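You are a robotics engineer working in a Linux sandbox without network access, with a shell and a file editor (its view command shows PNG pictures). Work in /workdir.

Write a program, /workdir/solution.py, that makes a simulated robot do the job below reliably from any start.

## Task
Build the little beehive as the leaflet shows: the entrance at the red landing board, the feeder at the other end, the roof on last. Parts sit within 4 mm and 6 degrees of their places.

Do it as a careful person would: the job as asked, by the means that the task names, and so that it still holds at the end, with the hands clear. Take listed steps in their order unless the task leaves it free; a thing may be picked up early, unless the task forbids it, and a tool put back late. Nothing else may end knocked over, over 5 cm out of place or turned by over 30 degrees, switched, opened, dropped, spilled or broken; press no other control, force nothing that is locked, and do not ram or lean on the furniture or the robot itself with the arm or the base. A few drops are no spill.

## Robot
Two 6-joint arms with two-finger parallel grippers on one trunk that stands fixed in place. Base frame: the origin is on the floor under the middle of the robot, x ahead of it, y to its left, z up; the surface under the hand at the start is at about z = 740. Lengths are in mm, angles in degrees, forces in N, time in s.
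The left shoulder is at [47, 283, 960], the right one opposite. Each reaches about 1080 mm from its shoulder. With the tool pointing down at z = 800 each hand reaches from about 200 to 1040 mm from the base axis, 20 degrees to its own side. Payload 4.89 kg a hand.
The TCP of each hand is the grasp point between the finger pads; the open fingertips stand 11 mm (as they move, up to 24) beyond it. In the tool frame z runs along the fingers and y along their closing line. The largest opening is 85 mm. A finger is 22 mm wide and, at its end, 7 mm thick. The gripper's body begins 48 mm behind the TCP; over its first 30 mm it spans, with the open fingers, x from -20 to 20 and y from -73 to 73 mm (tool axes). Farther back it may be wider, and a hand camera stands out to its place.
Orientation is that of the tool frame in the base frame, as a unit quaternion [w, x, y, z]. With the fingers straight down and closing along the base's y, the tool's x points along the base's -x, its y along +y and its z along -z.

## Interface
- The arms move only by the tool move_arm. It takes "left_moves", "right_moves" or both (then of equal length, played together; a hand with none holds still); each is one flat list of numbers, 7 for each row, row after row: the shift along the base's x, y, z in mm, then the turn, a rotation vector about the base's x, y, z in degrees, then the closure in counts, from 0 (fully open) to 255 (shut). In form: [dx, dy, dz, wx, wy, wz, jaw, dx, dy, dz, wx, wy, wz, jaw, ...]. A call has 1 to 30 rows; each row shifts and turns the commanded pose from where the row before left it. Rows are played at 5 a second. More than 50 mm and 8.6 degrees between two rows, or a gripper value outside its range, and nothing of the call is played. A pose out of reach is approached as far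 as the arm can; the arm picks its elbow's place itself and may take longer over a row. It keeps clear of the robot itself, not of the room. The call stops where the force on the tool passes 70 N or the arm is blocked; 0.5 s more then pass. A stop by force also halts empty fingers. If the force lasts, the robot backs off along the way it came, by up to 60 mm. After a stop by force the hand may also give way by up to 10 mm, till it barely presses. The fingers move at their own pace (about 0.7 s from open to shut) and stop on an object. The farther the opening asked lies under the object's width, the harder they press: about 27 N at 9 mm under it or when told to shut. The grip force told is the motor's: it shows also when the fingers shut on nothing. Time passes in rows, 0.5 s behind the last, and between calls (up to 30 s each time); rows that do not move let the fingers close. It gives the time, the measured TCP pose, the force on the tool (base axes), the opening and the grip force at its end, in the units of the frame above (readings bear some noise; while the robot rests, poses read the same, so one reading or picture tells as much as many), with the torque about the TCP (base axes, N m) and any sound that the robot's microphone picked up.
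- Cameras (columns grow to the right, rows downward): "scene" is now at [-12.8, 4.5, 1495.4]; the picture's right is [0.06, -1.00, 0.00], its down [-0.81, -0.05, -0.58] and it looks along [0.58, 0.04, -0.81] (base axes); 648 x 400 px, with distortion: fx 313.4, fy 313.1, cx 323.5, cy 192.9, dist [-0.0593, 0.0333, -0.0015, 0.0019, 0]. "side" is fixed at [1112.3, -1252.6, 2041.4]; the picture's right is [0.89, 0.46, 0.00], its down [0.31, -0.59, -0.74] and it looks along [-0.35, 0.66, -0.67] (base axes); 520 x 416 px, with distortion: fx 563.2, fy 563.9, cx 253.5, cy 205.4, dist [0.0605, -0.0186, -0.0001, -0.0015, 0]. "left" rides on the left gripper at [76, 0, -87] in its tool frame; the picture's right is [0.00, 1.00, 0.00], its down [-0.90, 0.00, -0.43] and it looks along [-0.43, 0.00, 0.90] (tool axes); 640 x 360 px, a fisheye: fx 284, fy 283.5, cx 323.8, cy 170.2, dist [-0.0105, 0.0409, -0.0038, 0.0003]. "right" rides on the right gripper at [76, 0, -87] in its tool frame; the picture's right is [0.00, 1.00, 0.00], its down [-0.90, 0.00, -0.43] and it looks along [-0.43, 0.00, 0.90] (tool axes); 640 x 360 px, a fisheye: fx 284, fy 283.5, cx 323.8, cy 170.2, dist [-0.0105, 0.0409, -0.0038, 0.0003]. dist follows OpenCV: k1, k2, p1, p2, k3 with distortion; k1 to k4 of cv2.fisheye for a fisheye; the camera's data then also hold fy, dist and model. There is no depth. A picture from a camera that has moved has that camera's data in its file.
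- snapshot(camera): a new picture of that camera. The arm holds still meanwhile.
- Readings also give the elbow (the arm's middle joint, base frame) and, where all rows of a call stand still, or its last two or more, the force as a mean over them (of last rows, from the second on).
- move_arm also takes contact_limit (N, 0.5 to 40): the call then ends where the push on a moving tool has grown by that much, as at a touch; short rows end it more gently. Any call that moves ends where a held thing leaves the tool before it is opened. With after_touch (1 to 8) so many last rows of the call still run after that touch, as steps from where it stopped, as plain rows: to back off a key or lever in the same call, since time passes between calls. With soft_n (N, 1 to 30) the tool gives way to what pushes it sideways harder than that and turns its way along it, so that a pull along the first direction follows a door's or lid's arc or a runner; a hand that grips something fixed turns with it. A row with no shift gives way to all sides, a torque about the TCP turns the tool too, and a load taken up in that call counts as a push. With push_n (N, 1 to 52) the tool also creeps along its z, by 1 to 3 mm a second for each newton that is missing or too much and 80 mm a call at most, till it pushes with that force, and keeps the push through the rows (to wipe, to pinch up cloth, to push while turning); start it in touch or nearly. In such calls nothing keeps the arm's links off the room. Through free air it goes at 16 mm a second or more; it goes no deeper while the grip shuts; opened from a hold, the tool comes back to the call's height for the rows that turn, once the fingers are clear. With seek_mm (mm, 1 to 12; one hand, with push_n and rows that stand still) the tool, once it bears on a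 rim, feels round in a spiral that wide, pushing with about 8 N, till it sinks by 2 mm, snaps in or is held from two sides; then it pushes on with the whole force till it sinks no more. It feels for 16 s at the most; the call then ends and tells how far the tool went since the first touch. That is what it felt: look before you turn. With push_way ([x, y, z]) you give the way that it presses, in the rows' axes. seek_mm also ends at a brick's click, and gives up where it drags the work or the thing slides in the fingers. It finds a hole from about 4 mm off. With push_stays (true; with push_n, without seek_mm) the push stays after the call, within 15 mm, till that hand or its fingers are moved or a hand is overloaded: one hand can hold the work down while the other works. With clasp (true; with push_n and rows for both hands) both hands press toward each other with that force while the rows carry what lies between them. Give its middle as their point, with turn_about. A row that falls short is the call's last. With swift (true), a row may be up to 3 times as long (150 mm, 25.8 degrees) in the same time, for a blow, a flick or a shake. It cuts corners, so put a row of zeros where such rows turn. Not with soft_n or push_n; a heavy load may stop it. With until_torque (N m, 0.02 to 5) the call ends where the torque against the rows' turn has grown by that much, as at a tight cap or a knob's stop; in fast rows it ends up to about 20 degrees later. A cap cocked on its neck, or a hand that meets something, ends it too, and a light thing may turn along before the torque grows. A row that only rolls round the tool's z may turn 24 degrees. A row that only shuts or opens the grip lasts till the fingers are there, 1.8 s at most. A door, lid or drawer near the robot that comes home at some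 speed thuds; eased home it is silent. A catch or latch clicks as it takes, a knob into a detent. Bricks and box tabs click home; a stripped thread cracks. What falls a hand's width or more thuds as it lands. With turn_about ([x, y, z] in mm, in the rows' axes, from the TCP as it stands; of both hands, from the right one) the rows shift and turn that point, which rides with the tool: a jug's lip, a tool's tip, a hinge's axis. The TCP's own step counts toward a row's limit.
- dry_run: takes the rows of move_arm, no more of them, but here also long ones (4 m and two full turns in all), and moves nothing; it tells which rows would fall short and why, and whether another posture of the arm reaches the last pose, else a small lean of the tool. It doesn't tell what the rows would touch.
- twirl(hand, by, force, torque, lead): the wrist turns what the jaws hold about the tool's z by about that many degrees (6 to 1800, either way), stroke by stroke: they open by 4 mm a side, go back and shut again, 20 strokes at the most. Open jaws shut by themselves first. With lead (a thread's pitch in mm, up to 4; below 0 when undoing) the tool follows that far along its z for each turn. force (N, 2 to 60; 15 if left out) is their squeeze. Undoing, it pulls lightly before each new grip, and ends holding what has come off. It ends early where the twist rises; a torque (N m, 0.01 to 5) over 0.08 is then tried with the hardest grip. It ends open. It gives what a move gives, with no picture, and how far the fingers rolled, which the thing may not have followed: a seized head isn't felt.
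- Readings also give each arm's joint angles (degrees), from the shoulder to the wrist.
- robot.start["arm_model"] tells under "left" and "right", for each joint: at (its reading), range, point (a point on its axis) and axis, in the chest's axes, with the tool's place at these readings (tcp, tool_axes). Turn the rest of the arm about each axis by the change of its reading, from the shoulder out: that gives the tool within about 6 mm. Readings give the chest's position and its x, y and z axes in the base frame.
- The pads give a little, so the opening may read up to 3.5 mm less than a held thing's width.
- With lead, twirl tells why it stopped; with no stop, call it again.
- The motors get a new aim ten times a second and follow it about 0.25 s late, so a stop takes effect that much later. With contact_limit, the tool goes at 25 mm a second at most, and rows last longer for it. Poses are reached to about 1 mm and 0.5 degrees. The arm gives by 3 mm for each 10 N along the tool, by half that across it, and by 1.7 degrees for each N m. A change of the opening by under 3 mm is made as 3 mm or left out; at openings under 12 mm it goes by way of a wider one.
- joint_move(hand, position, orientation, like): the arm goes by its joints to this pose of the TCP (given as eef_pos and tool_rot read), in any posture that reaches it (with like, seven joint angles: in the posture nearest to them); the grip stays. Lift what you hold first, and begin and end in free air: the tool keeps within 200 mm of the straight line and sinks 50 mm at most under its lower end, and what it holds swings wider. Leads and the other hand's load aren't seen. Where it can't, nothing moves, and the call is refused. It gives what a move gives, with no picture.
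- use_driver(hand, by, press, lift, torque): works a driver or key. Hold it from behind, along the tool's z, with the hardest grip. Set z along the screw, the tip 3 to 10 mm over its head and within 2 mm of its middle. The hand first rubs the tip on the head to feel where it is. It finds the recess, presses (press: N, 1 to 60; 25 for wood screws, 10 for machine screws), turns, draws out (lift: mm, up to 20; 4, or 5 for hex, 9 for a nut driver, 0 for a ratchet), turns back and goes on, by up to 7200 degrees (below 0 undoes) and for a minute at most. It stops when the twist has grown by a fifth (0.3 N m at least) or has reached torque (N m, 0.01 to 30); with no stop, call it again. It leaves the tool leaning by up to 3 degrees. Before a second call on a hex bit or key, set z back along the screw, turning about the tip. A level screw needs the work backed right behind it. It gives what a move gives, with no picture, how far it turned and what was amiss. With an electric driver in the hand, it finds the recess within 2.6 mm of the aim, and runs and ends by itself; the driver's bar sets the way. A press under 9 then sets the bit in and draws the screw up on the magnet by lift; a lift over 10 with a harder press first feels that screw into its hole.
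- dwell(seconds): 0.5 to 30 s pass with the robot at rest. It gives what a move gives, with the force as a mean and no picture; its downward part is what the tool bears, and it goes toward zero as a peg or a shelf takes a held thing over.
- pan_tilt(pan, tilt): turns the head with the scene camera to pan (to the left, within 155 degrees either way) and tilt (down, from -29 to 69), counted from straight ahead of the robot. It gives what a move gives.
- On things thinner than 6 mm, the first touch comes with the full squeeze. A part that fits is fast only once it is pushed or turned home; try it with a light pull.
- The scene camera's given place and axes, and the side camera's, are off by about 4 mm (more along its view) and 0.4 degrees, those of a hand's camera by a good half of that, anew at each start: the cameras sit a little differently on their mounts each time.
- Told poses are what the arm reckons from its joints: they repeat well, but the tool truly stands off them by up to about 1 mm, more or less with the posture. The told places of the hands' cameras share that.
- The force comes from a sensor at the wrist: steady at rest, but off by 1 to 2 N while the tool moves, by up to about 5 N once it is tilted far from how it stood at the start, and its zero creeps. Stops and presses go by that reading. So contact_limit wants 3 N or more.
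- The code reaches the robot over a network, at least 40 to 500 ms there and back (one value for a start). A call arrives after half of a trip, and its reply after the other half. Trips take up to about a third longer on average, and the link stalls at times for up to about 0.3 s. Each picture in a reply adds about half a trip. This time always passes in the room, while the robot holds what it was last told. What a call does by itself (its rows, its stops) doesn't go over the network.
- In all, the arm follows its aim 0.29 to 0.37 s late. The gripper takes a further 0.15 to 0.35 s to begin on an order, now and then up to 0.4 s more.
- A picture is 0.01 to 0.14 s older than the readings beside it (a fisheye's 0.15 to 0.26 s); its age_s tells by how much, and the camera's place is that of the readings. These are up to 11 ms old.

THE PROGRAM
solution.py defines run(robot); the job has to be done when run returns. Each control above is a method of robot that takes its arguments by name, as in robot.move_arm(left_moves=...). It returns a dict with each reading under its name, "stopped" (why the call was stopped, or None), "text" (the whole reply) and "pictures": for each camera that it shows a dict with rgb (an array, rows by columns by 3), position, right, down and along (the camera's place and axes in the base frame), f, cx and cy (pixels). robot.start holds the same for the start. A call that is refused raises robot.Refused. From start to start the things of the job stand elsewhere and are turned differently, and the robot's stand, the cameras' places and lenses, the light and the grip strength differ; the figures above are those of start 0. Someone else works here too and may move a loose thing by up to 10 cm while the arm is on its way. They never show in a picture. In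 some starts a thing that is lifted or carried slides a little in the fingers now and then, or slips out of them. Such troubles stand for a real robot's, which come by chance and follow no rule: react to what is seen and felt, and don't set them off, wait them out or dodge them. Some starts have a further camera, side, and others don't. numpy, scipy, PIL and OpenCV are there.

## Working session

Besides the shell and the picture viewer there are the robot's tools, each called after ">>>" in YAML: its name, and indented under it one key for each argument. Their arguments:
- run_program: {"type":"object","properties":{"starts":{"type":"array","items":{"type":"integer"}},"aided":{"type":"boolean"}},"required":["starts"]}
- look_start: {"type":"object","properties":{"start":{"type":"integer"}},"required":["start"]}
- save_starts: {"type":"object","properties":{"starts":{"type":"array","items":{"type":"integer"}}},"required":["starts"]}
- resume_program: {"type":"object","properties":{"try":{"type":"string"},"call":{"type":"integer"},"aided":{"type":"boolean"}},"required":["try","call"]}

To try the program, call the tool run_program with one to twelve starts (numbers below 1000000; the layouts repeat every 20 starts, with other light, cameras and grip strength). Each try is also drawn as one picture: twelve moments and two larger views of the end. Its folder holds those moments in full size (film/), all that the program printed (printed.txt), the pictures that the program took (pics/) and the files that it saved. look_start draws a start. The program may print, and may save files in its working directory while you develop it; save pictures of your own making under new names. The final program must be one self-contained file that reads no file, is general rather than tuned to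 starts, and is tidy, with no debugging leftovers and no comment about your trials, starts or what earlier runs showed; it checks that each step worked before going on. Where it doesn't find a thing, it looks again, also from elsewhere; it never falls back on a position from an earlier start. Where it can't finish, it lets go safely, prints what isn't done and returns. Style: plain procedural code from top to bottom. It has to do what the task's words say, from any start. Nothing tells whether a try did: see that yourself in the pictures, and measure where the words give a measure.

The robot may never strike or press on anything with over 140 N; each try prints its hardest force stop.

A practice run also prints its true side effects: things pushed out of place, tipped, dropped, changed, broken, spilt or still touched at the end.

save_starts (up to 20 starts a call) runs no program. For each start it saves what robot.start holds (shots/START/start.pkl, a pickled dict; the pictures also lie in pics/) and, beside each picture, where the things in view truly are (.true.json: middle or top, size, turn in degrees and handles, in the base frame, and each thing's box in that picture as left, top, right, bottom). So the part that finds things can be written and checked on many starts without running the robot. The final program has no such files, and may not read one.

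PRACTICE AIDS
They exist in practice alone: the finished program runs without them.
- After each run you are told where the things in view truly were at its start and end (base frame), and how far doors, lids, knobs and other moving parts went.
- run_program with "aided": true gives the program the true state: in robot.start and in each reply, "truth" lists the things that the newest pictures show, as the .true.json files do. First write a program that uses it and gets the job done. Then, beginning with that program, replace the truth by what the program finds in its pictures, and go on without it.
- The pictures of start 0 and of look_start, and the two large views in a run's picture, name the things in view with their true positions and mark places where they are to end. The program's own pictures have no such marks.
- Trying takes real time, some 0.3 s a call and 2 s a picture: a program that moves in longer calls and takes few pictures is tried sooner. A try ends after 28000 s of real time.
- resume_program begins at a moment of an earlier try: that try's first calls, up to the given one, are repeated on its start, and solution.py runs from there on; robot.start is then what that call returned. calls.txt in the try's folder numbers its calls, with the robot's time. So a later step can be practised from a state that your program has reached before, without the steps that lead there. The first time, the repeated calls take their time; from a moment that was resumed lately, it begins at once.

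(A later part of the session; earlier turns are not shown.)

>>> run_program:
  starts: [0,1,2,3,7,8,9,10,11,12,14,19]
  aided: true

```text
start 0: the program ran to its end; ended at 324 s after 140 calls; force stops 0; side effects: none; picture: runs/011_start0/film.png
truly, at the start (base frame, mm): grooved post middle [370.0, 130.0, 810.0], turned -90.0 degrees; grooved post middle [370.0, 72.0, 810.0], turned -90.0 degrees; grooved post middle [370.0, 14.0, 810.0], turned -90.0 degrees; grooved post middle [370.0, -44.0, 810.0], turned -90.0 degrees; notched side wall middle [652.0, 318.0, 803.0], turned -90.0 degrees; notched side wall middle [610.0, 318.0, 803.0], turned -90.0 degrees; plain end wall middle [568.0, 388.0, 803.0], turned -90.0 degrees; entrance wall middle [563.0, 248.0, 803.0], turned -90.0 degrees; entrance slide middle [662.0, 104.0, 747.0], turned -134.0 degrees; syrup feeder middle [602.0, -225.0, 799.0], turned -90.0 degrees; comb frame middle [602.0, -261.0, 800.0], turned -90.0 degrees; comb frame middle [602.0, -297.0, 800.0], turned -90.0 degrees; comb frame middle [602.0, -333.0, 800.0], turned -90.0 degrees; comb frame middle [602.0, -369.0, 800.0], turned -90.0 degrees; comb frame middle [602.0, -405.0, 800.0], turned -90.0 degrees; crown board middle [406.0, -357.0, 752.0], turned -89.0 degrees
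truly, at the end (base frame, mm): grooved post middle [468.0, -108.0, 816.0], turned 180.0 degrees; grooved post middle [468.0, 128.0, 816.0], turned 90.0 degrees; grooved post middle [602.0, -108.0, 816.0], turned -90.0 degrees; grooved post middle [602.0, 128.0, 816.0], turned 0.0 degrees; notched side wall middle [652.0, 318.0, 803.0], turned -90.0 degrees; notched side wall middle [610.0, 318.0, 803.0], turned -90.0 degrees; plain end wall middle [568.0, 388.0, 803.0], turned -90.0 degrees; entrance wall middle [563.0, 248.0, 803.0], turned -90.0 degrees; entrance slide middle [372.0, -68.0, 781.0], turned 180.0 degrees; syrup feeder middle [602.0, -225.0, 799.0], turned -90.0 degrees; comb frame middle [602.0, -261.0, 800.0], turned -90.0 degrees; comb frame middle [602.0, -297.0, 800.0], turned -90.0 degrees; comb frame middle [602.0, -333.0, 800.0], turned -90.0 degrees; comb frame middle [602.0, -369.0, 800.0], turned -90.0 degrees; comb frame middle [602.0, -405.0, 800.0], turned -90.0 degrees; crown board middle [406.0, -357.0, 752.0], turned -89.0 degrees
Not fitted: side wall, side wall, plain wall, entrance wall, slide, feeder, frame, frame, frame, frame, frame, crown board, cork, roof

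start 1: the program ran to its end; ended at 939 s after 378 calls; force stops 0; side effects: none; picture: runs/011_start1/film.png
truly, at the start (base frame, mm): grooved post middle [370.0, 80.0, 810.0], turned -90.0 degrees; grooved post middle [370.0, 22.0, 810.0], turned -90.0 degrees; grooved post middle [370.0, -36.0, 810.0], turned -90.0 degrees; grooved post middle [369.0, -94.0, 810.0], turned -91.0 degrees; notched side wall middle [652.0, 268.0, 803.0], turned -90.0 degrees; notched side wall middle [610.0, 268.0, 803.0], turned -90.0 degrees; plain end wall middle [568.0, 338.0, 803.0], turned -90.0 degrees; entrance wall middle [563.0, 198.0, 803.0], turned -90.0 degrees; entrance slide middle [403.0, -99.0, 759.0], turned -89.0 degrees; syrup feeder middle [602.0, -275.0, 799.0], turned -90.0 degrees; comb frame middle [602.0, -311.0, 800.0], turned -90.0 degrees; comb frame middle [602.0, -347.0, 800.0], turned -90.0 degrees; comb frame middle [602.0, -383.0, 800.0], turned -90.0 degrees; comb frame middle [602.0, -419.0, 800.0], turned -90.0 degrees; comb frame middle [602.0, -455.0, 800.0], turned -90.0 degrees; crown board middle [394.0, -401.0, 752.0], turned -93.0 degrees
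truly, at the end (base frame, mm): grooved post middle [602.0, -159.0, 815.0], turned -90.0 degrees; grooved post middle [602.0, 78.0, 815.0], turned 0.0 degrees; grooved post middle [469.0, 78.0, 815.0], turned 90.0 degrees; grooved post middle [468.0, -159.0, 815.0], turned 180.0 degrees; notched side wall middle [469.0, -40.0, 819.0], turned -90.0 degrees; notched side wall middle [603.0, -39.0, 819.0], turned -90.0 degrees; plain end wall middle [535.0, 78.0, 819.0], turned 0.0 degrees; entrance wall middle [535.0, -163.0, 819.0], turned 0.0 degrees; entrance slide middle [536.0, -175.0, 787.0], turned 0.0 degrees; syrup feeder middle [536.0, 51.0, 827.0], turned 90.0 degrees; comb frame middle [536.0, -130.0, 828.0], turned -90.0 degrees; comb frame middle [540.0, -94.0, 828.0], turned -90.0 degrees; comb frame middle [537.0, -58.0, 828.0], turned -90.0 degrees; comb frame middle [540.0, -21.0, 828.0], turned -90.0 degrees; comb frame middle [536.0, 14.0, 828.0], turned -90.0 degrees; crown board middle [535.0, -39.0, 886.0], turned -90.0 degrees
The hive is built.

start 2: the program ran to its end; ended at 1479 s after 563 calls; force stops 0; side effects: none; picture: runs/011_start2/film.png
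truly, at the start (base frame, mm): grooved post middle [320.0, 30.0, 810.0], turned -90.0 degrees; grooved post middle [320.0, -28.0, 810.0], turned -90.0 degrees; grooved post middle [320.0, -86.0, 810.0], turned -90.0 degrees; grooved post middle [320.0, -144.0, 810.0], turned -90.0 degrees; notched side wall middle [602.0, 218.0, 803.0], turned -90.0 degrees; notched side wall middle [560.0, 218.0, 803.0], turned -90.0 degrees; plain end wall middle [518.0, 288.0, 803.0], turned -90.0 degrees; entrance wall middle [513.0, 148.0, 803.0], turned -90.0 degrees; entrance slide middle [635.0, -254.0, 747.0], turned -11.0 degrees; syrup feeder middle [667.0, -406.0, 787.0], turned -167.0 degrees; comb frame middle [552.0, -361.0, 800.0], turned -90.0 degrees; comb frame middle [552.0, -397.0, 800.0], turned -90.0 degrees; comb frame middle [552.0, -433.0, 800.0], turned -90.0 degrees; comb frame middle [552.0, -469.0, 800.0], turned -90.0 degrees; comb frame middle [552.0, -505.0, 800.0], turned -90.0 degrees; crown board middle [348.0, -441.0, 752.0], turned -87.0 degrees
truly, at the end (base frame, mm): grooved post middle [552.0, -208.0, 815.0], turned -89.0 degrees; grooved post middle [552.0, 28.0, 815.0], turned 0.0 degrees; grooved post middle [418.0, 28.0, 815.0], turned 90.0 degrees; grooved post middle [418.0, -208.0, 816.0], turned -177.0 degrees; notched side wall middle [417.0, -89.0, 819.0], turned 90.0 degrees; notched side wall middle [552.0, -89.0, 819.0], turned 90.0 degrees; plain end wall middle [484.0, 28.0, 819.0], turned 0.0 degrees; entrance wall middle [486.0, -213.0, 819.0], turned -1.0 degrees; entrance slide middle [486.0, -225.0, 787.0], turned 0.0 degrees; syrup feeder middle [485.0, 1.0, 827.0], turned 90.0 degrees; comb frame middle [484.0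, -35.0, 828.0], turned -90.0 degrees; comb frame middle [485.0, -71.0, 828.0], turned -90.0 degrees; comb frame middle [483.0, -143.0, 828.0], turned -90.0 degrees; comb frame middle [483.0, -107.0, 828.0], turned -90.0 degrees; comb frame middle [483.0, -179.0, 828.0], turned -90.0 degrees; crown board middle [486.0, -89.0, 886.0], turned -90.0 degrees
The hive is built.

start 3: the program ran to its end; ended at 913 s after 387 calls; force stops 1, the hardest at 70 N; side effects: none; picture: runs/011_start3/film.png
truly, at the start (base frame, mm): grooved post middle [270.0, 130.0, 810.0], turned -90.0 degrees; grooved post middle [270.0, 72.0, 810.0], turned -90.0 degrees; grooved post middle [270.0, 14.0, 810.0], turned -90.0 degrees; grooved post middle [270.0, -44.0, 810.0], turned -90.0 degrees; notched side wall middle [552.0, 318.0, 803.0], turned -90.0 degrees; notched side wall middle [510.0, 318.0, 803.0], turned -90.0 degrees; plain end wall middle [468.0, 388.0, 803.0], turned -90.0 degrees; entrance wall middle [463.0, 248.0, 803.0], turned -90.0 degrees; entrance slide middle [270.0, -86.0, 781.0], turned 0.0 degrees; syrup feeder middle [502.0, -225.0, 799.0], turned -90.0 degrees; comb frame middle [502.0, -261.0, 800.0], turned -90.0 degrees; comb frame middle [502.0, -297.0, 800.0], turned -90.0 degrees; comb frame middle [502.0, -333.0, 800.0], turned -90.0 degrees; comb frame middle [502.0, -369.0, 800.0], turned -90.0 degrees; comb frame middle [502.0, -405.0, 800.0], turned -90.0 degrees; crown board middle [295.0, -348.0, 752.0], turned -93.0 degrees
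truly, at the end (base frame, mm): grooved post middle [368.0, -108.0, 815.0], turned 178.0 degrees; grooved post middle [368.0, 128.0, 815.0], turned 91.0 degrees; grooved post middle [502.0, -108.0, 815.0], turned -91.0 degrees; grooved post middle [502.0, 128.0, 815.0], turned 0.0 degrees; notched side wall middle [368.0, 10.0, 819.0], turned 90.0 degrees; notched side wall middle [502.0, 10.0, 819.0], turned -90.0 degrees; plain end wall middle [434.0, 128.0, 819.0], turned 0.0 degrees; entrance wall middle [435.0, -114.0, 819.0], turned 0.0 degrees; entrance slide middle [435.0, -125.0, 787.0], turned 0.0 degrees; syrup feeder middle [435.0, 101.0, 827.0], turned 90.0 degrees; comb frame middle [435.0, -80.0, 828.0], turned -90.0 degrees; comb frame middle [435.0, -44.0, 828.0], turned -90.0 degrees; comb frame middle [435.0, -8.0, 828.0], turned -90.0 degrees; comb frame middle [435.0, 28.0, 828.0], turned -90.0 degrees; comb frame middle [436.0, 64.0, 828.0], turned -90.0 degrees; crown board middle [435.0, 10.0, 886.0], turned -90.0 degrees
The hive is built.

start 7: the program ran to its end; ended at 914 s after 374 calls; force stops 0; side effects: none; picture: runs/011_start7/film.png
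truly, at the start (base frame, mm): grooved post middle [320.0, 30.0, 810.0], turned -90.0 degrees; grooved post middle [320.0, -28.0, 810.0], turned -90.0 degrees; grooved post middle [320.0, -86.0, 810.0], turned -90.0 degrees; grooved post middle [320.0, -144.0, 810.0], turned -90.0 degrees; notched side wall middle [602.0, 218.0, 803.0], turned -90.0 degrees; notched side wall middle [560.0, 218.0, 803.0], turned -90.0 degrees; plain end wall middle [518.0, 288.0, 803.0], turned -90.0 degrees; entrance wall middle [513.0, 148.0, 803.0], turned -90.0 degrees; entrance slide middle [320.0, -186.0, 781.0], turned 0.0 degrees; syrup feeder middle [552.0, -325.0, 799.0], turned -90.0 degrees; comb frame middle [552.0, -361.0, 800.0], turned -90.0 degrees; comb frame middle [552.0, -397.0, 800.0], turned -90.0 degrees; comb frame middle [552.0, -433.0, 800.0], turned -90.0 degrees; comb frame middle [552.0, -469.0, 800.0], turned -90.0 degrees; comb frame middle [552.0, -505.0, 800.0], turned -90.0 degrees; crown board middle [346.0, -427.0, 752.0], turned -87.0 degrees
truly, at the end (base frame, mm): grooved post middle [418.0, -208.0, 815.0], turned 179.0 degrees; grooved post middle [418.0, 29.0, 815.0], turned 90.0 degrees; grooved post middle [553.0, -208.0, 815.0], turned -90.0 degrees; grooved post middle [552.0, 29.0, 815.0], turned 0.0 degrees; notched side wall middle [419.0, -89.0, 819.0], turned -90.0 degrees; notched side wall middle [553.0, -89.0, 819.0], turned 90.0 degrees; plain end wall middle [485.0, 28.0, 819.0], turned 0.0 degrees; entrance wall middle [486.0, -213.0, 819.0], turned 0.0 degrees; entrance slide middle [486.0, -225.0, 787.0], turned 0.0 degrees; syrup feeder middle [487.0, 2.0, 827.0], turned 90.0 degrees; comb frame middle [486.0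, -179.0, 828.0], turned -90.0 degrees; comb frame middle [486.0, -143.0, 828.0], turned -90.0 degrees; comb frame middle [485.0, -107.0, 828.0], turned -90.0 degrees; comb frame middle [485.0, -71.0, 828.0], turned -90.0 degrees; comb frame middle [485.0, -35.0, 828.0], turned -90.0 degrees; crown board middle [485.0, -89.0, 886.0], turned -90.0 degrees
The hive is built.

start 8: the program ran to its end; ended at 935 s after 360 calls; force stops 0; side effects: none; picture: runs/011_start8/film.png
truly, at the start (base frame, mm): grooved post middle [270.0, 130.0, 810.0], turned -90.0 degrees; grooved post middle [270.0, 72.0, 810.0], turned -90.0 degrees; grooved post middle [270.0, 14.0, 810.0], turned -90.0 degrees; grooved post middle [270.0, -44.0, 810.0], turned -90.0 degrees; notched side wall middle [552.0, 318.0, 803.0], turned -90.0 degrees; notched side wall middle [510.0, 318.0, 803.0], turned -90.0 degrees; plain end wall middle [468.0, 388.0, 803.0], turned -90.0 degrees; entrance wall middle [463.0, 248.0, 803.0], turned -90.0 degrees; entrance slide middle [270.0, -86.0, 781.0], turned 0.0 degrees; syrup feeder middle [502.0, -225.0, 799.0], turned -90.0 degrees; comb frame middle [502.0, -261.0, 800.0], turned -90.0 degrees; comb frame middle [502.0, -297.0, 800.0], turned -90.0 degrees; comb frame middle [502.0, -333.0, 800.0], turned -90.0 degrees; comb frame middle [502.0, -369.0, 800.0], turned -90.0 degrees; comb frame middle [502.0, -405.0, 800.0], turned -90.0 degrees; crown board middle [310.0, -351.0, 752.0], turned -98.0 degrees
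truly, at the end (base frame, mm): grooved post middle [502.0, -108.0, 816.0], turned -91.0 degrees; grooved post middle [502.0, 128.0, 815.0], turned 0.0 degrees; grooved post middle [368.0, 128.0, 815.0], turned 90.0 degrees; grooved post middle [368.0, -108.0, 815.0], turned 179.0 degrees; notched side wall middle [368.0, 11.0, 819.0], turned -90.0 degrees; notched side wall middle [502.0, 11.0, 819.0], turned -90.0 degrees; plain end wall middle [434.0, 128.0, 819.0], turned 0.0 degrees; entrance wall middle [435.0, -113.0, 819.0], turned 0.0 degrees; entrance slide middle [435.0, -125.0, 787.0], turned 0.0 degrees; syrup feeder middle [434.0, 102.0, 827.0], turned 90.0 degrees; comb frame middle [436.0, 66.0, 828.0], turned -90.0 degrees; comb frame middle [435.0, 30.0, 828.0], turned -90.0 degrees; comb frame middle [435.0, -43.0, 828.0], turned -90.0 degrees; comb frame middle [436.0, -7.0, 828.0], turned -90.0 degrees; comb frame middle [434.0, -79.0, 828.0], turned -90.0 degrees; crown board middle [435.0, 11.0, 886.0], turned -90.0 degrees
The hive is built.

start 9: the program ran to its end; ended at 1101 s after 500 calls; force stops 0; side effects: none; picture: runs/011_start9/film.png
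truly, at the start (base frame, mm): grooved post middle [470.0, 130.0, 810.0], turned -90.0 degrees; grooved post middle [470.0, 72.0, 810.0], turned -90.0 degrees; grooved post middle [470.0, 14.0, 810.0], turned -90.0 degrees; grooved post middle [470.0, -44.0, 810.0], turned -90.0 degrees; notched side wall middle [752.0, 318.0, 803.0], turned -90.0 degrees; notched side wall middle [710.0, 318.0, 803.0], turned -90.0 degrees; plain end wall middle [668.0, 388.0, 803.0], turned -90.0 degrees; entrance wall middle [663.0, 248.0, 803.0], turned -90.0 degrees; entrance slide middle [499.0, 203.0, 747.0], turned 143.0 degrees; syrup feeder middle [702.0, -225.0, 799.0], turned -90.0 degrees; comb frame middle [702.0, -261.0, 800.0], turned -90.0 degrees; comb frame middle [702.0, -297.0, 800.0], turned -90.0 degrees; comb frame middle [702.0, -333.0, 800.0], turned -90.0 degrees; comb frame middle [702.0, -369.0, 800.0], turned -90.0 degrees; comb frame middle [702.0, -405.0, 800.0], turned -90.0 degrees; crown board middle [531.0, -383.0, 752.0], turned -91.0 degrees
truly, at the end (base frame, mm): grooved post middle [569.0, -108.0, 816.0], turned 180.0 degrees; grooved post middle [568.0, 128.0, 815.0], turned 90.0 degrees; grooved post middle [702.0, 128.0, 816.0], turned 0.0 degrees; grooved post middle [702.0, -108.0, 815.0], turned -90.0 degrees; notched side wall middle [568.0, 11.0, 819.0], turned -90.0 degrees; notched side wall middle [702.0, 11.0, 819.0], turned -90.0 degrees; plain end wall middle [635.0, 128.0, 819.0], turned 0.0 degrees; entrance wall middle [636.0, -113.0, 819.0], turned -1.0 degrees; entrance slide middle [636.0, -124.0, 787.0], turned -1.0 degrees; syrup feeder middle [635.0, 101.0, 827.0], turned 90.0 degrees; comb frame middle [634.0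, 64.0, 828.0], turned -90.0 degrees; comb frame middle [636.0, -44.0, 828.0], turned -90.0 degrees; comb frame middle [634.0, -7.0, 828.0], turned -90.0 degrees; comb frame middle [635.0, 29.0, 828.0], turned -90.0 degrees; comb frame middle [635.0, -80.0, 828.0], turned -90.0 degrees; crown board middle [455.0, -195.0, 773.0], turned -93.0 degrees
Not fitted: cork, roof

start 10: the program ran to its end; ended at 864 s after 360 calls; force stops 0; side effects: none; picture: runs/011_start10/film.png
truly, at the start (base frame, mm): grooved post middle [470.0, 130.0, 810.0], turned -90.0 degrees; grooved post middle [470.0, 72.0, 810.0], turned -90.0 degrees; grooved post middle [470.0, 14.0, 810.0], turned -90.0 degrees; grooved post middle [470.0, -44.0, 810.0], turned -90.0 degrees; notched side wall middle [752.0, 318.0, 803.0], turned -90.0 degrees; notched side wall middle [710.0, 318.0, 803.0], turned -90.0 degrees; plain end wall middle [668.0, 388.0, 803.0], turned -90.0 degrees; entrance wall middle [663.0, 248.0, 803.0], turned -90.0 degrees; entrance slide middle [470.0, -86.0, 781.0], turned 0.0 degrees; syrup feeder middle [702.0, -225.0, 799.0], turned -90.0 degrees; comb frame middle [702.0, -261.0, 800.0], turned -90.0 degrees; comb frame middle [702.0, -297.0, 800.0], turned -90.0 degrees; comb frame middle [702.0, -333.0, 800.0], turned -90.0 degrees; comb frame middle [702.0, -369.0, 800.0], turned -90.0 degrees; comb frame middle [702.0, -405.0, 800.0], turned -90.0 degrees; crown board middle [518.0, -332.0, 752.0], turned -86.0 degrees
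truly, at the end (base frame, mm): grooved post middle [702.0, 128.0, 815.0], turned -1.0 degrees; grooved post middle [702.0, -109.0, 815.0], turned -89.0 degrees; grooved post middle [568.0, 128.0, 815.0], turned 91.0 degrees; grooved post middle [568.0, -109.0, 815.0], turned 180.0 degrees; notched side wall middle [568.0, 10.0, 819.0], turned 90.0 degrees; notched side wall middle [702.0, 9.0, 819.0], turned -90.0 degrees; plain end wall middle [635.0, 128.0, 819.0], turned 0.0 degrees; entrance wall middle [634.0, -113.0, 819.0], turned 0.0 degrees; entrance slide middle [635.0, -125.0, 787.0], turned 0.0 degrees; syrup feeder middle [636.0, 100.0, 827.0], turned 90.0 degrees; comb frame middle [634.0, -81.0, 828.0], turned -90.0 degrees; comb frame middle [635.0, -9.0, 828.0], turned -90.0 degrees; comb frame middle [635.0, -44.0, 828.0], turned -90.0 degrees; comb frame middle [639.0, 28.0, 828.0], turned -90.0 degrees; crown board middle [636.0, 10.0, 886.0], turned -90.0 degrees; cork bung middle [636.0, 10.0, 885.0], turned -177.0 degrees
The hive is built.

start 11: the program ran to its end; ended at 303 s after 119 calls; force stops 0; side effects: none; picture: runs/011_start11/film.png
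truly, at the start (base frame, mm): grooved post middle [270.0, 230.0, 810.0], turned -90.0 degrees; grooved post middle [270.0, 172.0, 810.0], turned -90.0 degrees; grooved post middle [270.0, 114.0, 810.0], turned -90.0 degrees; grooved post middle [270.0, 56.0, 810.0], turned -90.0 degrees; notched side wall middle [552.0, 418.0, 803.0], turned -90.0 degrees; notched side wall middle [510.0, 418.0, 803.0], turned -90.0 degrees; plain end wall middle [468.0, 488.0, 803.0], turned -90.0 degrees; entrance wall middle [463.0, 348.0, 803.0], turned -90.0 degrees; entrance slide middle [591.0, 128.0, 747.0], turned -178.0 degrees; syrup feeder middle [502.0, -125.0, 799.0], turned -90.0 degrees; comb frame middle [502.0, -161.0, 800.0], turned -90.0 degrees; comb frame middle [502.0, -197.0, 800.0], turned -90.0 degrees; comb frame middle [502.0, -233.0, 800.0], turned -90.0 degrees; comb frame middle [502.0, -269.0, 800.0], turned -90.0 degrees; comb frame middle [502.0, -305.0, 800.0], turned -90.0 degrees; crown board middle [300.0, -245.0, 752.0], turned -84.0 degrees
truly, at the end (base frame, mm): grooved post middle [270.0, 230.0, 810.0], turned -90.0 degrees; grooved post middle [368.0, 228.0, 816.0], turned 90.0 degrees; grooved post middle [502.0, 228.0, 816.0], turned 0.0 degrees; grooved post middle [502.0, -8.0, 816.0], turned -90.0 degrees; notched side wall middle [552.0, 418.0, 803.0], turned -90.0 degrees; notched side wall middle [510.0, 418.0, 803.0], turned -90.0 degrees; plain end wall middle [468.0, 488.0, 803.0], turned -90.0 degrees; entrance wall middle [463.0, 348.0, 803.0], turned -90.0 degrees; entrance slide middle [592.0, 128.0, 747.0], turned -178.0 degrees; syrup feeder middle [502.0, -125.0, 799.0], turned -90.0 degrees; comb frame middle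 [502.0, -161.0, 800.0], turned -90.0 degrees; comb frame middle [502.0, -197.0, 800.0], turned -90.0 degrees; comb frame middle [502.0, -233.0, 800.0], turned -90.0 degrees; comb frame middle [502.0, -269.0, 800.0], turned -90.0 degrees; comb frame middle [502.0, -305.0, 800.0], turned -90.0 degrees; crown board middle [300.0, -245.0, 752.0], turned -84.0 degrees
Not fitted: post, side wall, side wall, plain wall, entrance wall, slide, feeder, frame, frame, frame, frame, frame, crown board, cork, roof

start 12: the program ran to its end; ended at 975 s after 398 calls; force stops 0; side effects: none; picture: runs/011_start12/film.png
truly, at the start (base frame, mm): grooved post middle [270.0, 130.0, 810.0], turned -90.0 degrees; grooved post middle [270.0, 72.0, 810.0], turned -90.0 degrees; grooved post middle [270.0, 14.0, 810.0], turned -90.0 degrees; grooved post middle [270.0, -44.0, 810.0], turned -90.0 degrees; notched side wall middle [552.0, 318.0, 803.0], turned -90.0 degrees; notched side wall middle [510.0, 318.0, 803.0], turned -90.0 degrees; plain end wall middle [468.0, 388.0, 803.0], turned -90.0 degrees; entrance wall middle [463.0, 248.0, 803.0], turned -90.0 degrees; entrance slide middle [566.0, -63.0, 747.0], turned -82.0 degrees; syrup feeder middle [502.0, -225.0, 799.0], turned -90.0 degrees; comb frame middle [502.0, -261.0, 800.0], turned -90.0 degrees; comb frame middle [502.0, -297.0, 800.0], turned -90.0 degrees; comb frame middle [502.0, -333.0, 800.0], turned -90.0 degrees; comb frame middle [502.0, -369.0, 800.0], turned -90.0 degrees; comb frame middle [502.0, -405.0, 800.0], turned -90.0 degrees; crown board middle [312.0, -391.0, 752.0], turned -97.0 degrees
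truly, at the end (base frame, mm): grooved post middle [368.0, -108.0, 815.0], turned 178.0 degrees; grooved post middle [368.0, 128.0, 815.0], turned 90.0 degrees; grooved post middle [502.0, 128.0, 815.0], turned 0.0 degrees; grooved post middle [503.0, -108.0, 815.0], turned -90.0 degrees; notched side wall middle [368.0, 11.0, 819.0], turned -90.0 degrees; notched side wall middle [503.0, 11.0, 819.0], turned 90.0 degrees; plain end wall middle [434.0, 128.0, 819.0], turned 0.0 degrees; entrance wall middle [435.0, -113.0, 819.0], turned 0.0 degrees; entrance slide middle [435.0, -125.0, 787.0], turned 0.0 degrees; syrup feeder middle [436.0, 102.0, 827.0], turned 90.0 degrees; comb frame middle [436.0, -79.0, 828.0], turned -90.0 degrees; comb frame middle [439.0, -43.0, 828.0], turned -90.0 degrees; comb frame middle [435.0, -7.0, 828.0], turned -90.0 degrees; comb frame middle [435.0, 29.0, 828.0], turned -90.0 degrees; comb frame middle [435.0, 65.0, 828.0], turned -90.0 degrees; crown board middle [435.0, 11.0, 886.0], turned -90.0 degrees
The hive is built.

start 14: the program ran to its end; ended at 1371 s after 550 calls; force stops 0; side effects: none; picture: runs/011_start14/film.png
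truly, at the start (base frame, mm): grooved post middle [470.0, 130.0, 810.0], turned -90.0 degrees; grooved post middle [470.0, 72.0, 810.0], turned -90.0 degrees; grooved post middle [470.0, 14.0, 810.0], turned -90.0 degrees; grooved post middle [470.0, -44.0, 810.0], turned -90.0 degrees; notched side wall middle [752.0, 318.0, 803.0], turned -90.0 degrees; notched side wall middle [710.0, 318.0, 803.0], turned -90.0 degrees; plain end wall middle [668.0, 388.0, 803.0], turned -90.0 degrees; entrance wall middle [663.0, 248.0, 803.0], turned -90.0 degrees; entrance slide middle [519.0, -35.0, 747.0], turned 90.0 degrees; syrup feeder middle [702.0, -225.0, 799.0], turned -90.0 degrees; comb frame middle [702.0, -261.0, 800.0], turned -90.0 degrees; comb frame middle [702.0, -297.0, 800.0], turned -90.0 degrees; comb frame middle [702.0, -333.0, 800.0], turned -90.0 degrees; comb frame middle [702.0, -369.0, 800.0], turned -90.0 degrees; comb frame middle [702.0, -405.0, 800.0], turned -90.0 degrees; crown board middle [498.0, -343.0, 752.0], turned -93.0 degrees
truly, at the end (base frame, mm): grooved post middle [568.0, -109.0, 815.0], turned 180.0 degrees; grooved post middle [568.0, 128.0, 815.0], turned 90.0 degrees; grooved post middle [702.0, 128.0, 815.0], turned 0.0 degrees; grooved post middle [702.0, -109.0, 815.0], turned -90.0 degrees; notched side wall middle [568.0, 10.0, 819.0], turned -90.0 degrees; notched side wall middle [702.0, 11.0, 819.0], turned 90.0 degrees; plain end wall middle [636.0, 128.0, 819.0], turned 0.0 degrees; entrance wall middle [635.0, -113.0, 819.0], turned 0.0 degrees; entrance slide middle [635.0, -125.0, 787.0], turned 0.0 degrees; syrup feeder middle [636.0, 100.0, 827.0], turned 90.0 degrees; comb frame middle [635.0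, -80.0, 828.0], turned -90.0 degrees; comb frame middle [636.0, -44.0, 828.0], turned -90.0 degrees; comb frame middle [635.0, -8.0, 828.0], turned -90.0 degrees; comb frame middle [635.0, 28.0, 828.0], turned -89.0 degrees; comb frame middle [635.0, 64.0, 828.0], turned -90.0 degrees; crown board middle [635.0, 9.0, 886.0], turned -90.0 degrees
The hive is built.

start 19: the program ran to its end; ended at 939 s after 357 calls; force stops 0; side effects: none; picture: runs/011_start19/film.png
truly, at the start (base frame, mm): grooved post middle [370.0, 130.0, 810.0], turned -90.0 degrees; grooved post middle [370.0, 72.0, 810.0], turned -90.0 degrees; grooved post middle [370.0, 14.0, 810.0], turned -90.0 degrees; grooved post middle [370.0, -44.0, 810.0], turned -90.0 degrees; notched side wall middle [652.0, 318.0, 803.0], turned -90.0 degrees; notched side wall middle [610.0, 318.0, 803.0], turned -90.0 degrees; plain end wall middle [568.0, 388.0, 803.0], turned -90.0 degrees; entrance wall middle [563.0, 248.0, 803.0], turned -90.0 degrees; entrance slide middle [370.0, -86.0, 781.0], turned 0.0 degrees; syrup feeder middle [706.0, -208.0, 787.0], turned 175.0 degrees; comb frame middle [602.0, -261.0, 800.0], turned -90.0 degrees; comb frame middle [602.0, -297.0, 800.0], turned -90.0 degrees; comb frame middle [602.0, -333.0, 800.0], turned -90.0 degrees; comb frame middle [602.0, -369.0, 800.0], turned -90.0 degrees; comb frame middle [602.0, -405.0, 800.0], turned -90.0 degrees; crown board middle [415.0, -355.0, 752.0], turned -91.0 degrees
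truly, at the end (base frame, mm): grooved post middle [602.0, 128.0, 815.0], turned 0.0 degrees; grooved post middle [602.0, -109.0, 815.0], turned -89.0 degrees; grooved post middle [468.0, 128.0, 815.0], turned 90.0 degrees; grooved post middle [468.0, -108.0, 815.0], turned 179.0 degrees; notched side wall middle [468.0, 11.0, 819.0], turned -90.0 degrees; notched side wall middle [602.0, 10.0, 819.0], turned -90.0 degrees; plain end wall middle [534.0, 128.0, 819.0], turned 0.0 degrees; entrance wall middle [535.0, -113.0, 819.0], turned 0.0 degrees; entrance slide middle [535.0, -125.0, 787.0], turned 0.0 degrees; syrup feeder middle [535.0, 100.0, 827.0], turned 90.0 degrees; comb frame middle [535.0, -80.0, 828.0], turned -90.0 degrees; comb frame middle [535.0, -43.0, 828.0], turned -90.0 degrees; comb frame middle [535.0, -8.0, 828.0], turned -90.0 degrees; comb frame middle [536.0, 29.0, 828.0], turned -90.0 degrees; comb frame middle [534.0, 64.0, 828.0], turned -90.0 degrees; crown board middle [535.0, 10.0, 886.0], turned -90.0 degrees
The hive is built.
```

```bash
cd /workdir; for s in 0 11; do echo "=== $s"; grep -v '^ *[0-9.]* *\. ' runs/011_start$s/log.txt | tail -n 60 | cut -c1-200; done
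```

```text
=== 0
 288.9     fit floor  d [-0.04, 0.27, -0.05, -0.0, -0.0, -0.03] sup 0.50 n 322 [534.9, 9.9, 763.6, -0.0, -0.0, -89.9]
 288.9     fit post  d [-0.05, -0.16, -0.27, 0.19, -0.11, -0.25] sup 0.51 n 140 [468.0, -108.1, 763.3, 0.2, -0.1, 179.8]
 288.9    < sits True post[468.0, -108.1, 763.3, 0.2, -0.1, 179.8]m0.51
 288.9   < deliver True
 288.9  < fit_part True
 288.9  > fit_part (side wall, [0.0, -67.0, 0.0, 0.0, 0.0, 0.0])
 288.9   > deliver (slide[-20.0, -0.0, 27.7, -123.0, 0.0, -90.0]m0.57, post rack[370.7, -76.9, 756.4, 0.0, -0.0, -89.9]m0.38, [0.0, 0.0, 0.0, 0.0, 0.0, -90.0])
 288.9    > park (right)
 294.0    < park None
 294.0    > lower (slide[-20.0, -0.0, 27.7, -123.0, 0.0, -90.0]m0.57, post rack[370.7, -76.9, 756.4, 0.0, -0.0, -89.9]m0.38, [0.0, 0.0, 0.0, 0.0, 0.0, -90.0])
 301.9     > sight (slide[-20.0, -0.0, 27.7, -123.0, 0.0, -90.0]m0.57, post rack[370.7, -76.9, 756.4, 0.0, -0.0, -89.9]m0.38)
 301.9      LOOK 37 left
 301.9      fit slide left d [-0.23, 0.12, -0.05, 0.0, -0.14, -0.01] sup 0.52 n 71 [-20.3, 0.1, 27.6, -122.9, 0.0, -90.0]
 301.9      fit slide left d [-1.12, 0.14, 0.94, -0.07, -0.56, -0.04] sup 0.57 n 69 [-21.3, 0.2, 28.5, -122.4, -0.1, -90.0]
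 301.9      fit slide left d [-1.22, 0.18, 1.08, -0.17, -0.59, -0.14] sup 0.57 n 69 [-21.4, 0.3, 28.6, -122.4, -0.2, -90.1]
 301.9      fit post rack  d [-1.0, 0.15, -0.04, 0.0, -0.0, 0.07] sup 0.49 n 283 [370.8, -75.9, 756.3, 0.0, -0.0, -89.9]
 301.9     < sight True
 307.6     height 8.82
 307.6    < lower True
 307.6    > let_go (slide[-20.3, 0.1, 27.6, -122.9, 0.0, -90.0]m0.57)
 313.6    < let_go None
 313.6    > sits (left, slide[370.6, -75.8, 765.1, -0.3, -0.1, 179.9]m0.57, post rack[370.8, -75.9, 756.3, 0.0, -0.0, -89.9]m0.38)
 313.6     LOOK 38 left
 313.6     fit post rack  d [0.04, 0.19, 0.02, -0.0, 0.0, 0.0] sup 0.51 n 268 [371.0, -76.0, 756.3, 0.0, -0.0, -89.8]
 313.6     fit slide  d [-1.79, -1.82, 0.35, 0.28, 0.21, 0.02] sup 0.56 n 71 [372.9, -74.2, 756.7, 0.3, 0.2, -179.8]
 313.6    < sits True slide[372.9, -74.2, 756.7, 0.3, 0.2, -179.8]m0.56
 313.6   < deliver True
 313.6   > choose 
 313.6   < choose (left, side wall[652.5, 318.4, 745.9, 0.1, -0.0, 90.0]m0.37, grip[0.0, -0.0, 106.4, 180.0, 0.0, -0.0], [0.0, -67.0, 0.0, 0.0, 0.0, 180.0])
 313.6   > measure_hive (left)
 316.8    fit floor  d [0.0, 0.0, 0.0, -0.0, 0.0, -0.0] sup 0.00 n 1 [534.9, 9.9, 763.6, -0.0, -0.0, -89.9]
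 316.8    > find_floor 
 316.8    < find_floor None
 316.8   < measure_hive None
 316.8   > take (left, side wall[652.5, 318.4, 745.9, 0.1, -0.0, 90.0]m0.37, grip[0.0, -0.0, 106.4, 180.0, 0.0, -0.0])
 317.8   < take False side wall[652.5, 318.4, 745.9, 0.1, -0.0, 90.0]m0.37
 317.8   > choose 
 317.8   < choose (left, side wall[610.6, 318.4, 745.9, 0.1, -0.0, 90.0]m0.35, grip[0.0, -0.0, 106.4, 180.0, 0.0, -0.0], [0.0, -67.0, 0.0, 0.0, 0.0, 180.0])
 317.8   > take (left, side wall[610.6, 318.4, 745.9, 0.1, -0.0, 90.0]m0.35, grip[0.0, -0.0, 106.4, 180.0, 0.0, -0.0])
 318.8   < take False side wall[610.6, 318.4, 745.9, 0.1, -0.0, 90.0]m0.35
 318.8   > choose 
 318.8   < choose (left, side wall[652.5, 318.4, 745.9, 0.1, -0.0, 90.0]m0.37, grip[0.0, -0.0, 106.4, 180.0, 0.0, -0.0], [0.0, -67.0, 0.0, 0.0, 0.0, 180.0])
 318.8   > take (left, side wall[652.5, 318.4, 745.9, 0.1, -0.0, 90.0]m0.37, grip[0.0, -0.0, 106.4, 180.0, 0.0, -0.0])
 319.9   < take False side wall[652.5, 318.4, 745.9, 0.1, -0.0, 90.0]m0.37
 319.9   > choose 
 319.9   < choose (left, side wall[610.6, 318.4, 745.9, 0.1, -0.0, 90.0]m0.35, grip[0.0, -0.0, 106.4, 180.0, 0.0, -0.0], [0.0, -67.0, 0.0, 0.0, 0.0, 180.0])
 319.9   > take (left, side wall[610.6, 318.4, 745.9, 0.1, -0.0, 90.0]m0.35, grip[0.0, -0.0, 106.4, 180.0, 0.0, -0.0])
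 321.0   < take False side wall[610.6, 318.4, 745.9, 0.1, -0.0, 90.0]m0.35
 321.0   > choose 
 321.0   < choose (left, side wall[652.5, 318.4, 745.9, 0.1, -0.0, 90.0]m0.37, grip[0.0, -0.0, 106.4, 180.0, 0.0, -0.0], [0.0, -67.0, 0.0, 0.0, 0.0, 180.0])
 321.0   > take (left, side wall[652.5, 318.4, 745.9, 0.1, -0.0, 90.0]m0.37, grip[0.0, -0.0, 106.4, 180.0, 0.0, -0.0])
 322.0   < take False side wall[652.5, 318.4, 745.9, 0.1, -0.0, 90.0]m0.37
 322.0   > choose 
 322.0   < choose (left, side wall[610.6, 318.4, 745.9, 0.1, -0.0, 90.0]m0.35, grip[0.0, -0.0, 106.4, 180.0, 0.0, -0.0], [0.0, -67.0, 0.0, 0.0, 0.0, 180.0])
 322.0   > take (left, side wall[610.6, 318.4, 745.9, 0.1, -0.0, 90.0]m0.35, grip[0.0, -0.0, 106.4, 180.0, 0.0, -0.0])
 323.1   < take False side wall[610.6, 318.4, 745.9, 0.1, -0.0, 90.0]m0.35
 323.1  < fit_part False
 323.1  > park (left)
 324.1  < park None
 324.1  END real 411 cpu 30
=== 11
 237.5     > sight (post[0.2, 0.0, 106.2, 180.0, 0.0, -0.0]m0.51, floor[435.7, 110.4, 762.7, 0.0, 0.0, -90.1])
 237.5      LOOK 30 right
 237.5      fit post right d [-0.15, 0.15, 0.17, 0.13, -0.24, -0.02] sup 0.41 n 89 [-0.4, -0.1, 106.3, -179.9, -0.2, -0.0]
 237.5      fit post right d [-0.91, 0.2, 1.17, 0.38, -0.14, 0.06] sup 0.47 n 87 [-1.0, -0.4, 107.3, -179.6, -0.1, 0.1]
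 237.5      fit post right d [-1.05, 0.22, 1.37, 0.43, -0.06, 0.13] sup 0.47 n 87 [-1.0, -0.5, 107.5, -179.6, -0.1, 0.1]
 237.5      fit floor  d [0.02, -1.03, -0.0, 0.0, 0.0, 0.15] sup 0.58 n 287 [434.7, 110.4, 762.7, 0.0, 0.0, -90.0]
 237.5     < sight True
 244.5     > sight (post[-0.4, -0.1, 106.3, -179.9, -0.2, -0.0]m0.51, floor[434.7, 110.4, 762.7, 0.0, 0.0, -90.0])
 244.5      LOOK 31 right
 244.5      fit post right d [-0.1, 0.05, 0.16, 0.1, -0.06, -0.03] sup 0.44 n 88 [-0.6, -0.2, 106.5, -179.8, -0.3, -0.1]
 244.5      fit post right d [-0.69, 0.07, 0.91, 0.29, 0.13, -0.04] sup 0.46 n 87 [-0.8, -0.5, 107.3, -179.6, -0.1, -0.1]
 244.5      fit post right d [-0.77, 0.08, 1.01, 0.35, 0.16, -0.03] sup 0.46 n 87 [-0.9, -0.6, 107.4, -179.5, -0.1, -0.0]
 244.5      fit floor  d [0.56, 0.36, -0.01, -0.0, -0.0, -0.06] sup 0.55 n 271 [435.0, 109.8, 762.7, 0.0, 0.0, -90.0]
 244.5     < sight True
 251.6     height 0.29
 251.6    < lower True
 251.6    > let_go (post[-0.6, -0.2, 106.5, -179.8, -0.3, -0.1]m0.51)
 258.2    < let_go None
 258.2    > sits (right, post[368.0, 227.7, 763.0, 0.1, -0.0, 89.7]m0.51, floor[435.0, 109.8, 762.7, 0.0, 0.0, -90.0])
 258.2     LOOK 32 right
 258.2     fit floor  d [0.02, -0.2, -0.02, -0.0, 0.0, -0.03] sup 0.58 n 341 [434.8, 109.8, 762.7, 0.0, 0.0, -90.0]
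 258.2     fit post  d [-0.71, 0.03, -1.28, -0.07, -0.21, -0.1] sup 0.45 n 99 [367.9, 227.3, 761.4, -0.1, -0.2, 89.9]
 258.2    < sits True post[367.9, 227.3, 761.4, -0.1, -0.2, 89.9]m0.45
 258.2   < deliver True
 258.2  < fit_part True
 258.2  > fit_part (post, [118.0, -67.0, 0.0, 0.0, 0.0, -90.0])
 258.2   > choose 
 258.2   < choose (right, post[270.1, 230.1, 757.2, -0.0, 0.2, -90.9]m0.50, grip[-0.0, -0.0, 105.9, -180.0, 0.0, -90.0], [118.0, -67.0, 0.0, 0.0, 0.0, -90.0])
 258.2   > take (right, post[270.1, 230.1, 757.2, -0.0, 0.2, -90.9]m0.50, grip[-0.0, -0.0, 105.9, -180.0, 0.0, -90.0])
 261.9   < take False post[270.1, 230.1, 757.2, -0.0, 0.2, -90.9]m0.50
 261.9   > choose 
 261.9   < choose (right, post[270.1, 230.1, 757.2, -0.0, 0.2, -90.9]m0.50, grip[-0.0, -0.0, 105.9, -180.0, 0.0, -90.0], [118.0, -67.0, 0.0, 0.0, 0.0, -90.0])
 261.9   > take (right, post[270.1, 230.1, 757.2, -0.0, 0.2, -90.9]m0.50, grip[-0.0, -0.0, 105.9, -180.0, 0.0, -90.0])
 263.2   < take False post[270.1, 230.1, 757.2, -0.0, 0.2, -90.9]m0.50
 263.2   > choose 
 263.2   < choose (right, post[270.1, 230.1, 757.2, -0.0, 0.2, -90.9]m0.50, grip[-0.0, -0.0, 105.9, -180.0, 0.0, -90.0], [118.0, -67.0, 0.0, 0.0, 0.0, -90.0])
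 263.2   > take (right, post[270.1, 230.1, 757.2, -0.0, 0.2, -90.9]m0.50, grip[-0.0, -0.0, 105.9, -180.0, 0.0, -90.0])
 264.5   < take False post[270.1, 230.1, 757.2, -0.0, 0.2, -90.9]m0.50
 264.5   > choose 
 264.5   < choose (right, post[270.1, 230.1, 757.2, -0.0, 0.2, -90.9]m0.50, grip[-0.0, -0.0, 105.9, -180.0, 0.0, -90.0], [118.0, -67.0, 0.0, 0.0, 0.0, -90.0])
 264.5   > take (right, post[270.1, 230.1, 757.2, -0.0, 0.2, -90.9]m0.50, grip[-0.0, -0.0, 105.9, -180.0, 0.0, -90.0])
 265.9   < take False post[270.1, 230.1, 757.2, -0.0, 0.2, -90.9]m0.50
 265.9   > choose 
 265.9   < choose (right, post[270.1, 230.1, 757.2, -0.0, 0.2, -90.9]m0.50, grip[-0.0, -0.0, 105.9, -180.0, 0.0, -90.0], [118.0, -67.0, 0.0, 0.0, 0.0, -90.0])
 265.9   > take (right, post[270.1, 230.1, 757.2, -0.0, 0.2, -90.9]m0.50, grip[-0.0, -0.0, 105.9, -180.0, 0.0, -90.0])
 267.2   < take False post[270.1, 230.1, 757.2, -0.0, 0.2, -90.9]m0.50
 267.2   > choose 
 267.2   < choose (right, post[270.1, 230.1, 757.2, -0.0, 0.2, -90.9]m0.50, grip[-0.0, -0.0, 105.9, -180.0, 0.0, -90.0], [118.0, -67.0, 0.0, 0.0, 0.0, -90.0])
 267.2   > take (right, post[270.1, 230.1, 757.2, -0.0, 0.2, -90.9]m0.50, grip[-0.0, -0.0, 105.9, -180.0, 0.0, -90.0])
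 268.5   < take False post[270.1, 230.1, 757.2, -0.0, 0.2, -90.9]m0.50
 268.5  < fit_part False
 268.5  > park (right)
 273.4  < park None
 273.4  > put_back (slide[-8.9, -0.0, 47.3, -165.0, 0.0, -90.0]m0.65)
 289.9   > let_go (slide[-8.9, -0.0, 47.3, -165.0, 0.0, -90.0]m0.65)
 297.0   < let_go None
 297.0  < put_back None
 297.0  > park (left)
 302.5  < park None
 302.5  END real 382 cpu 27
```

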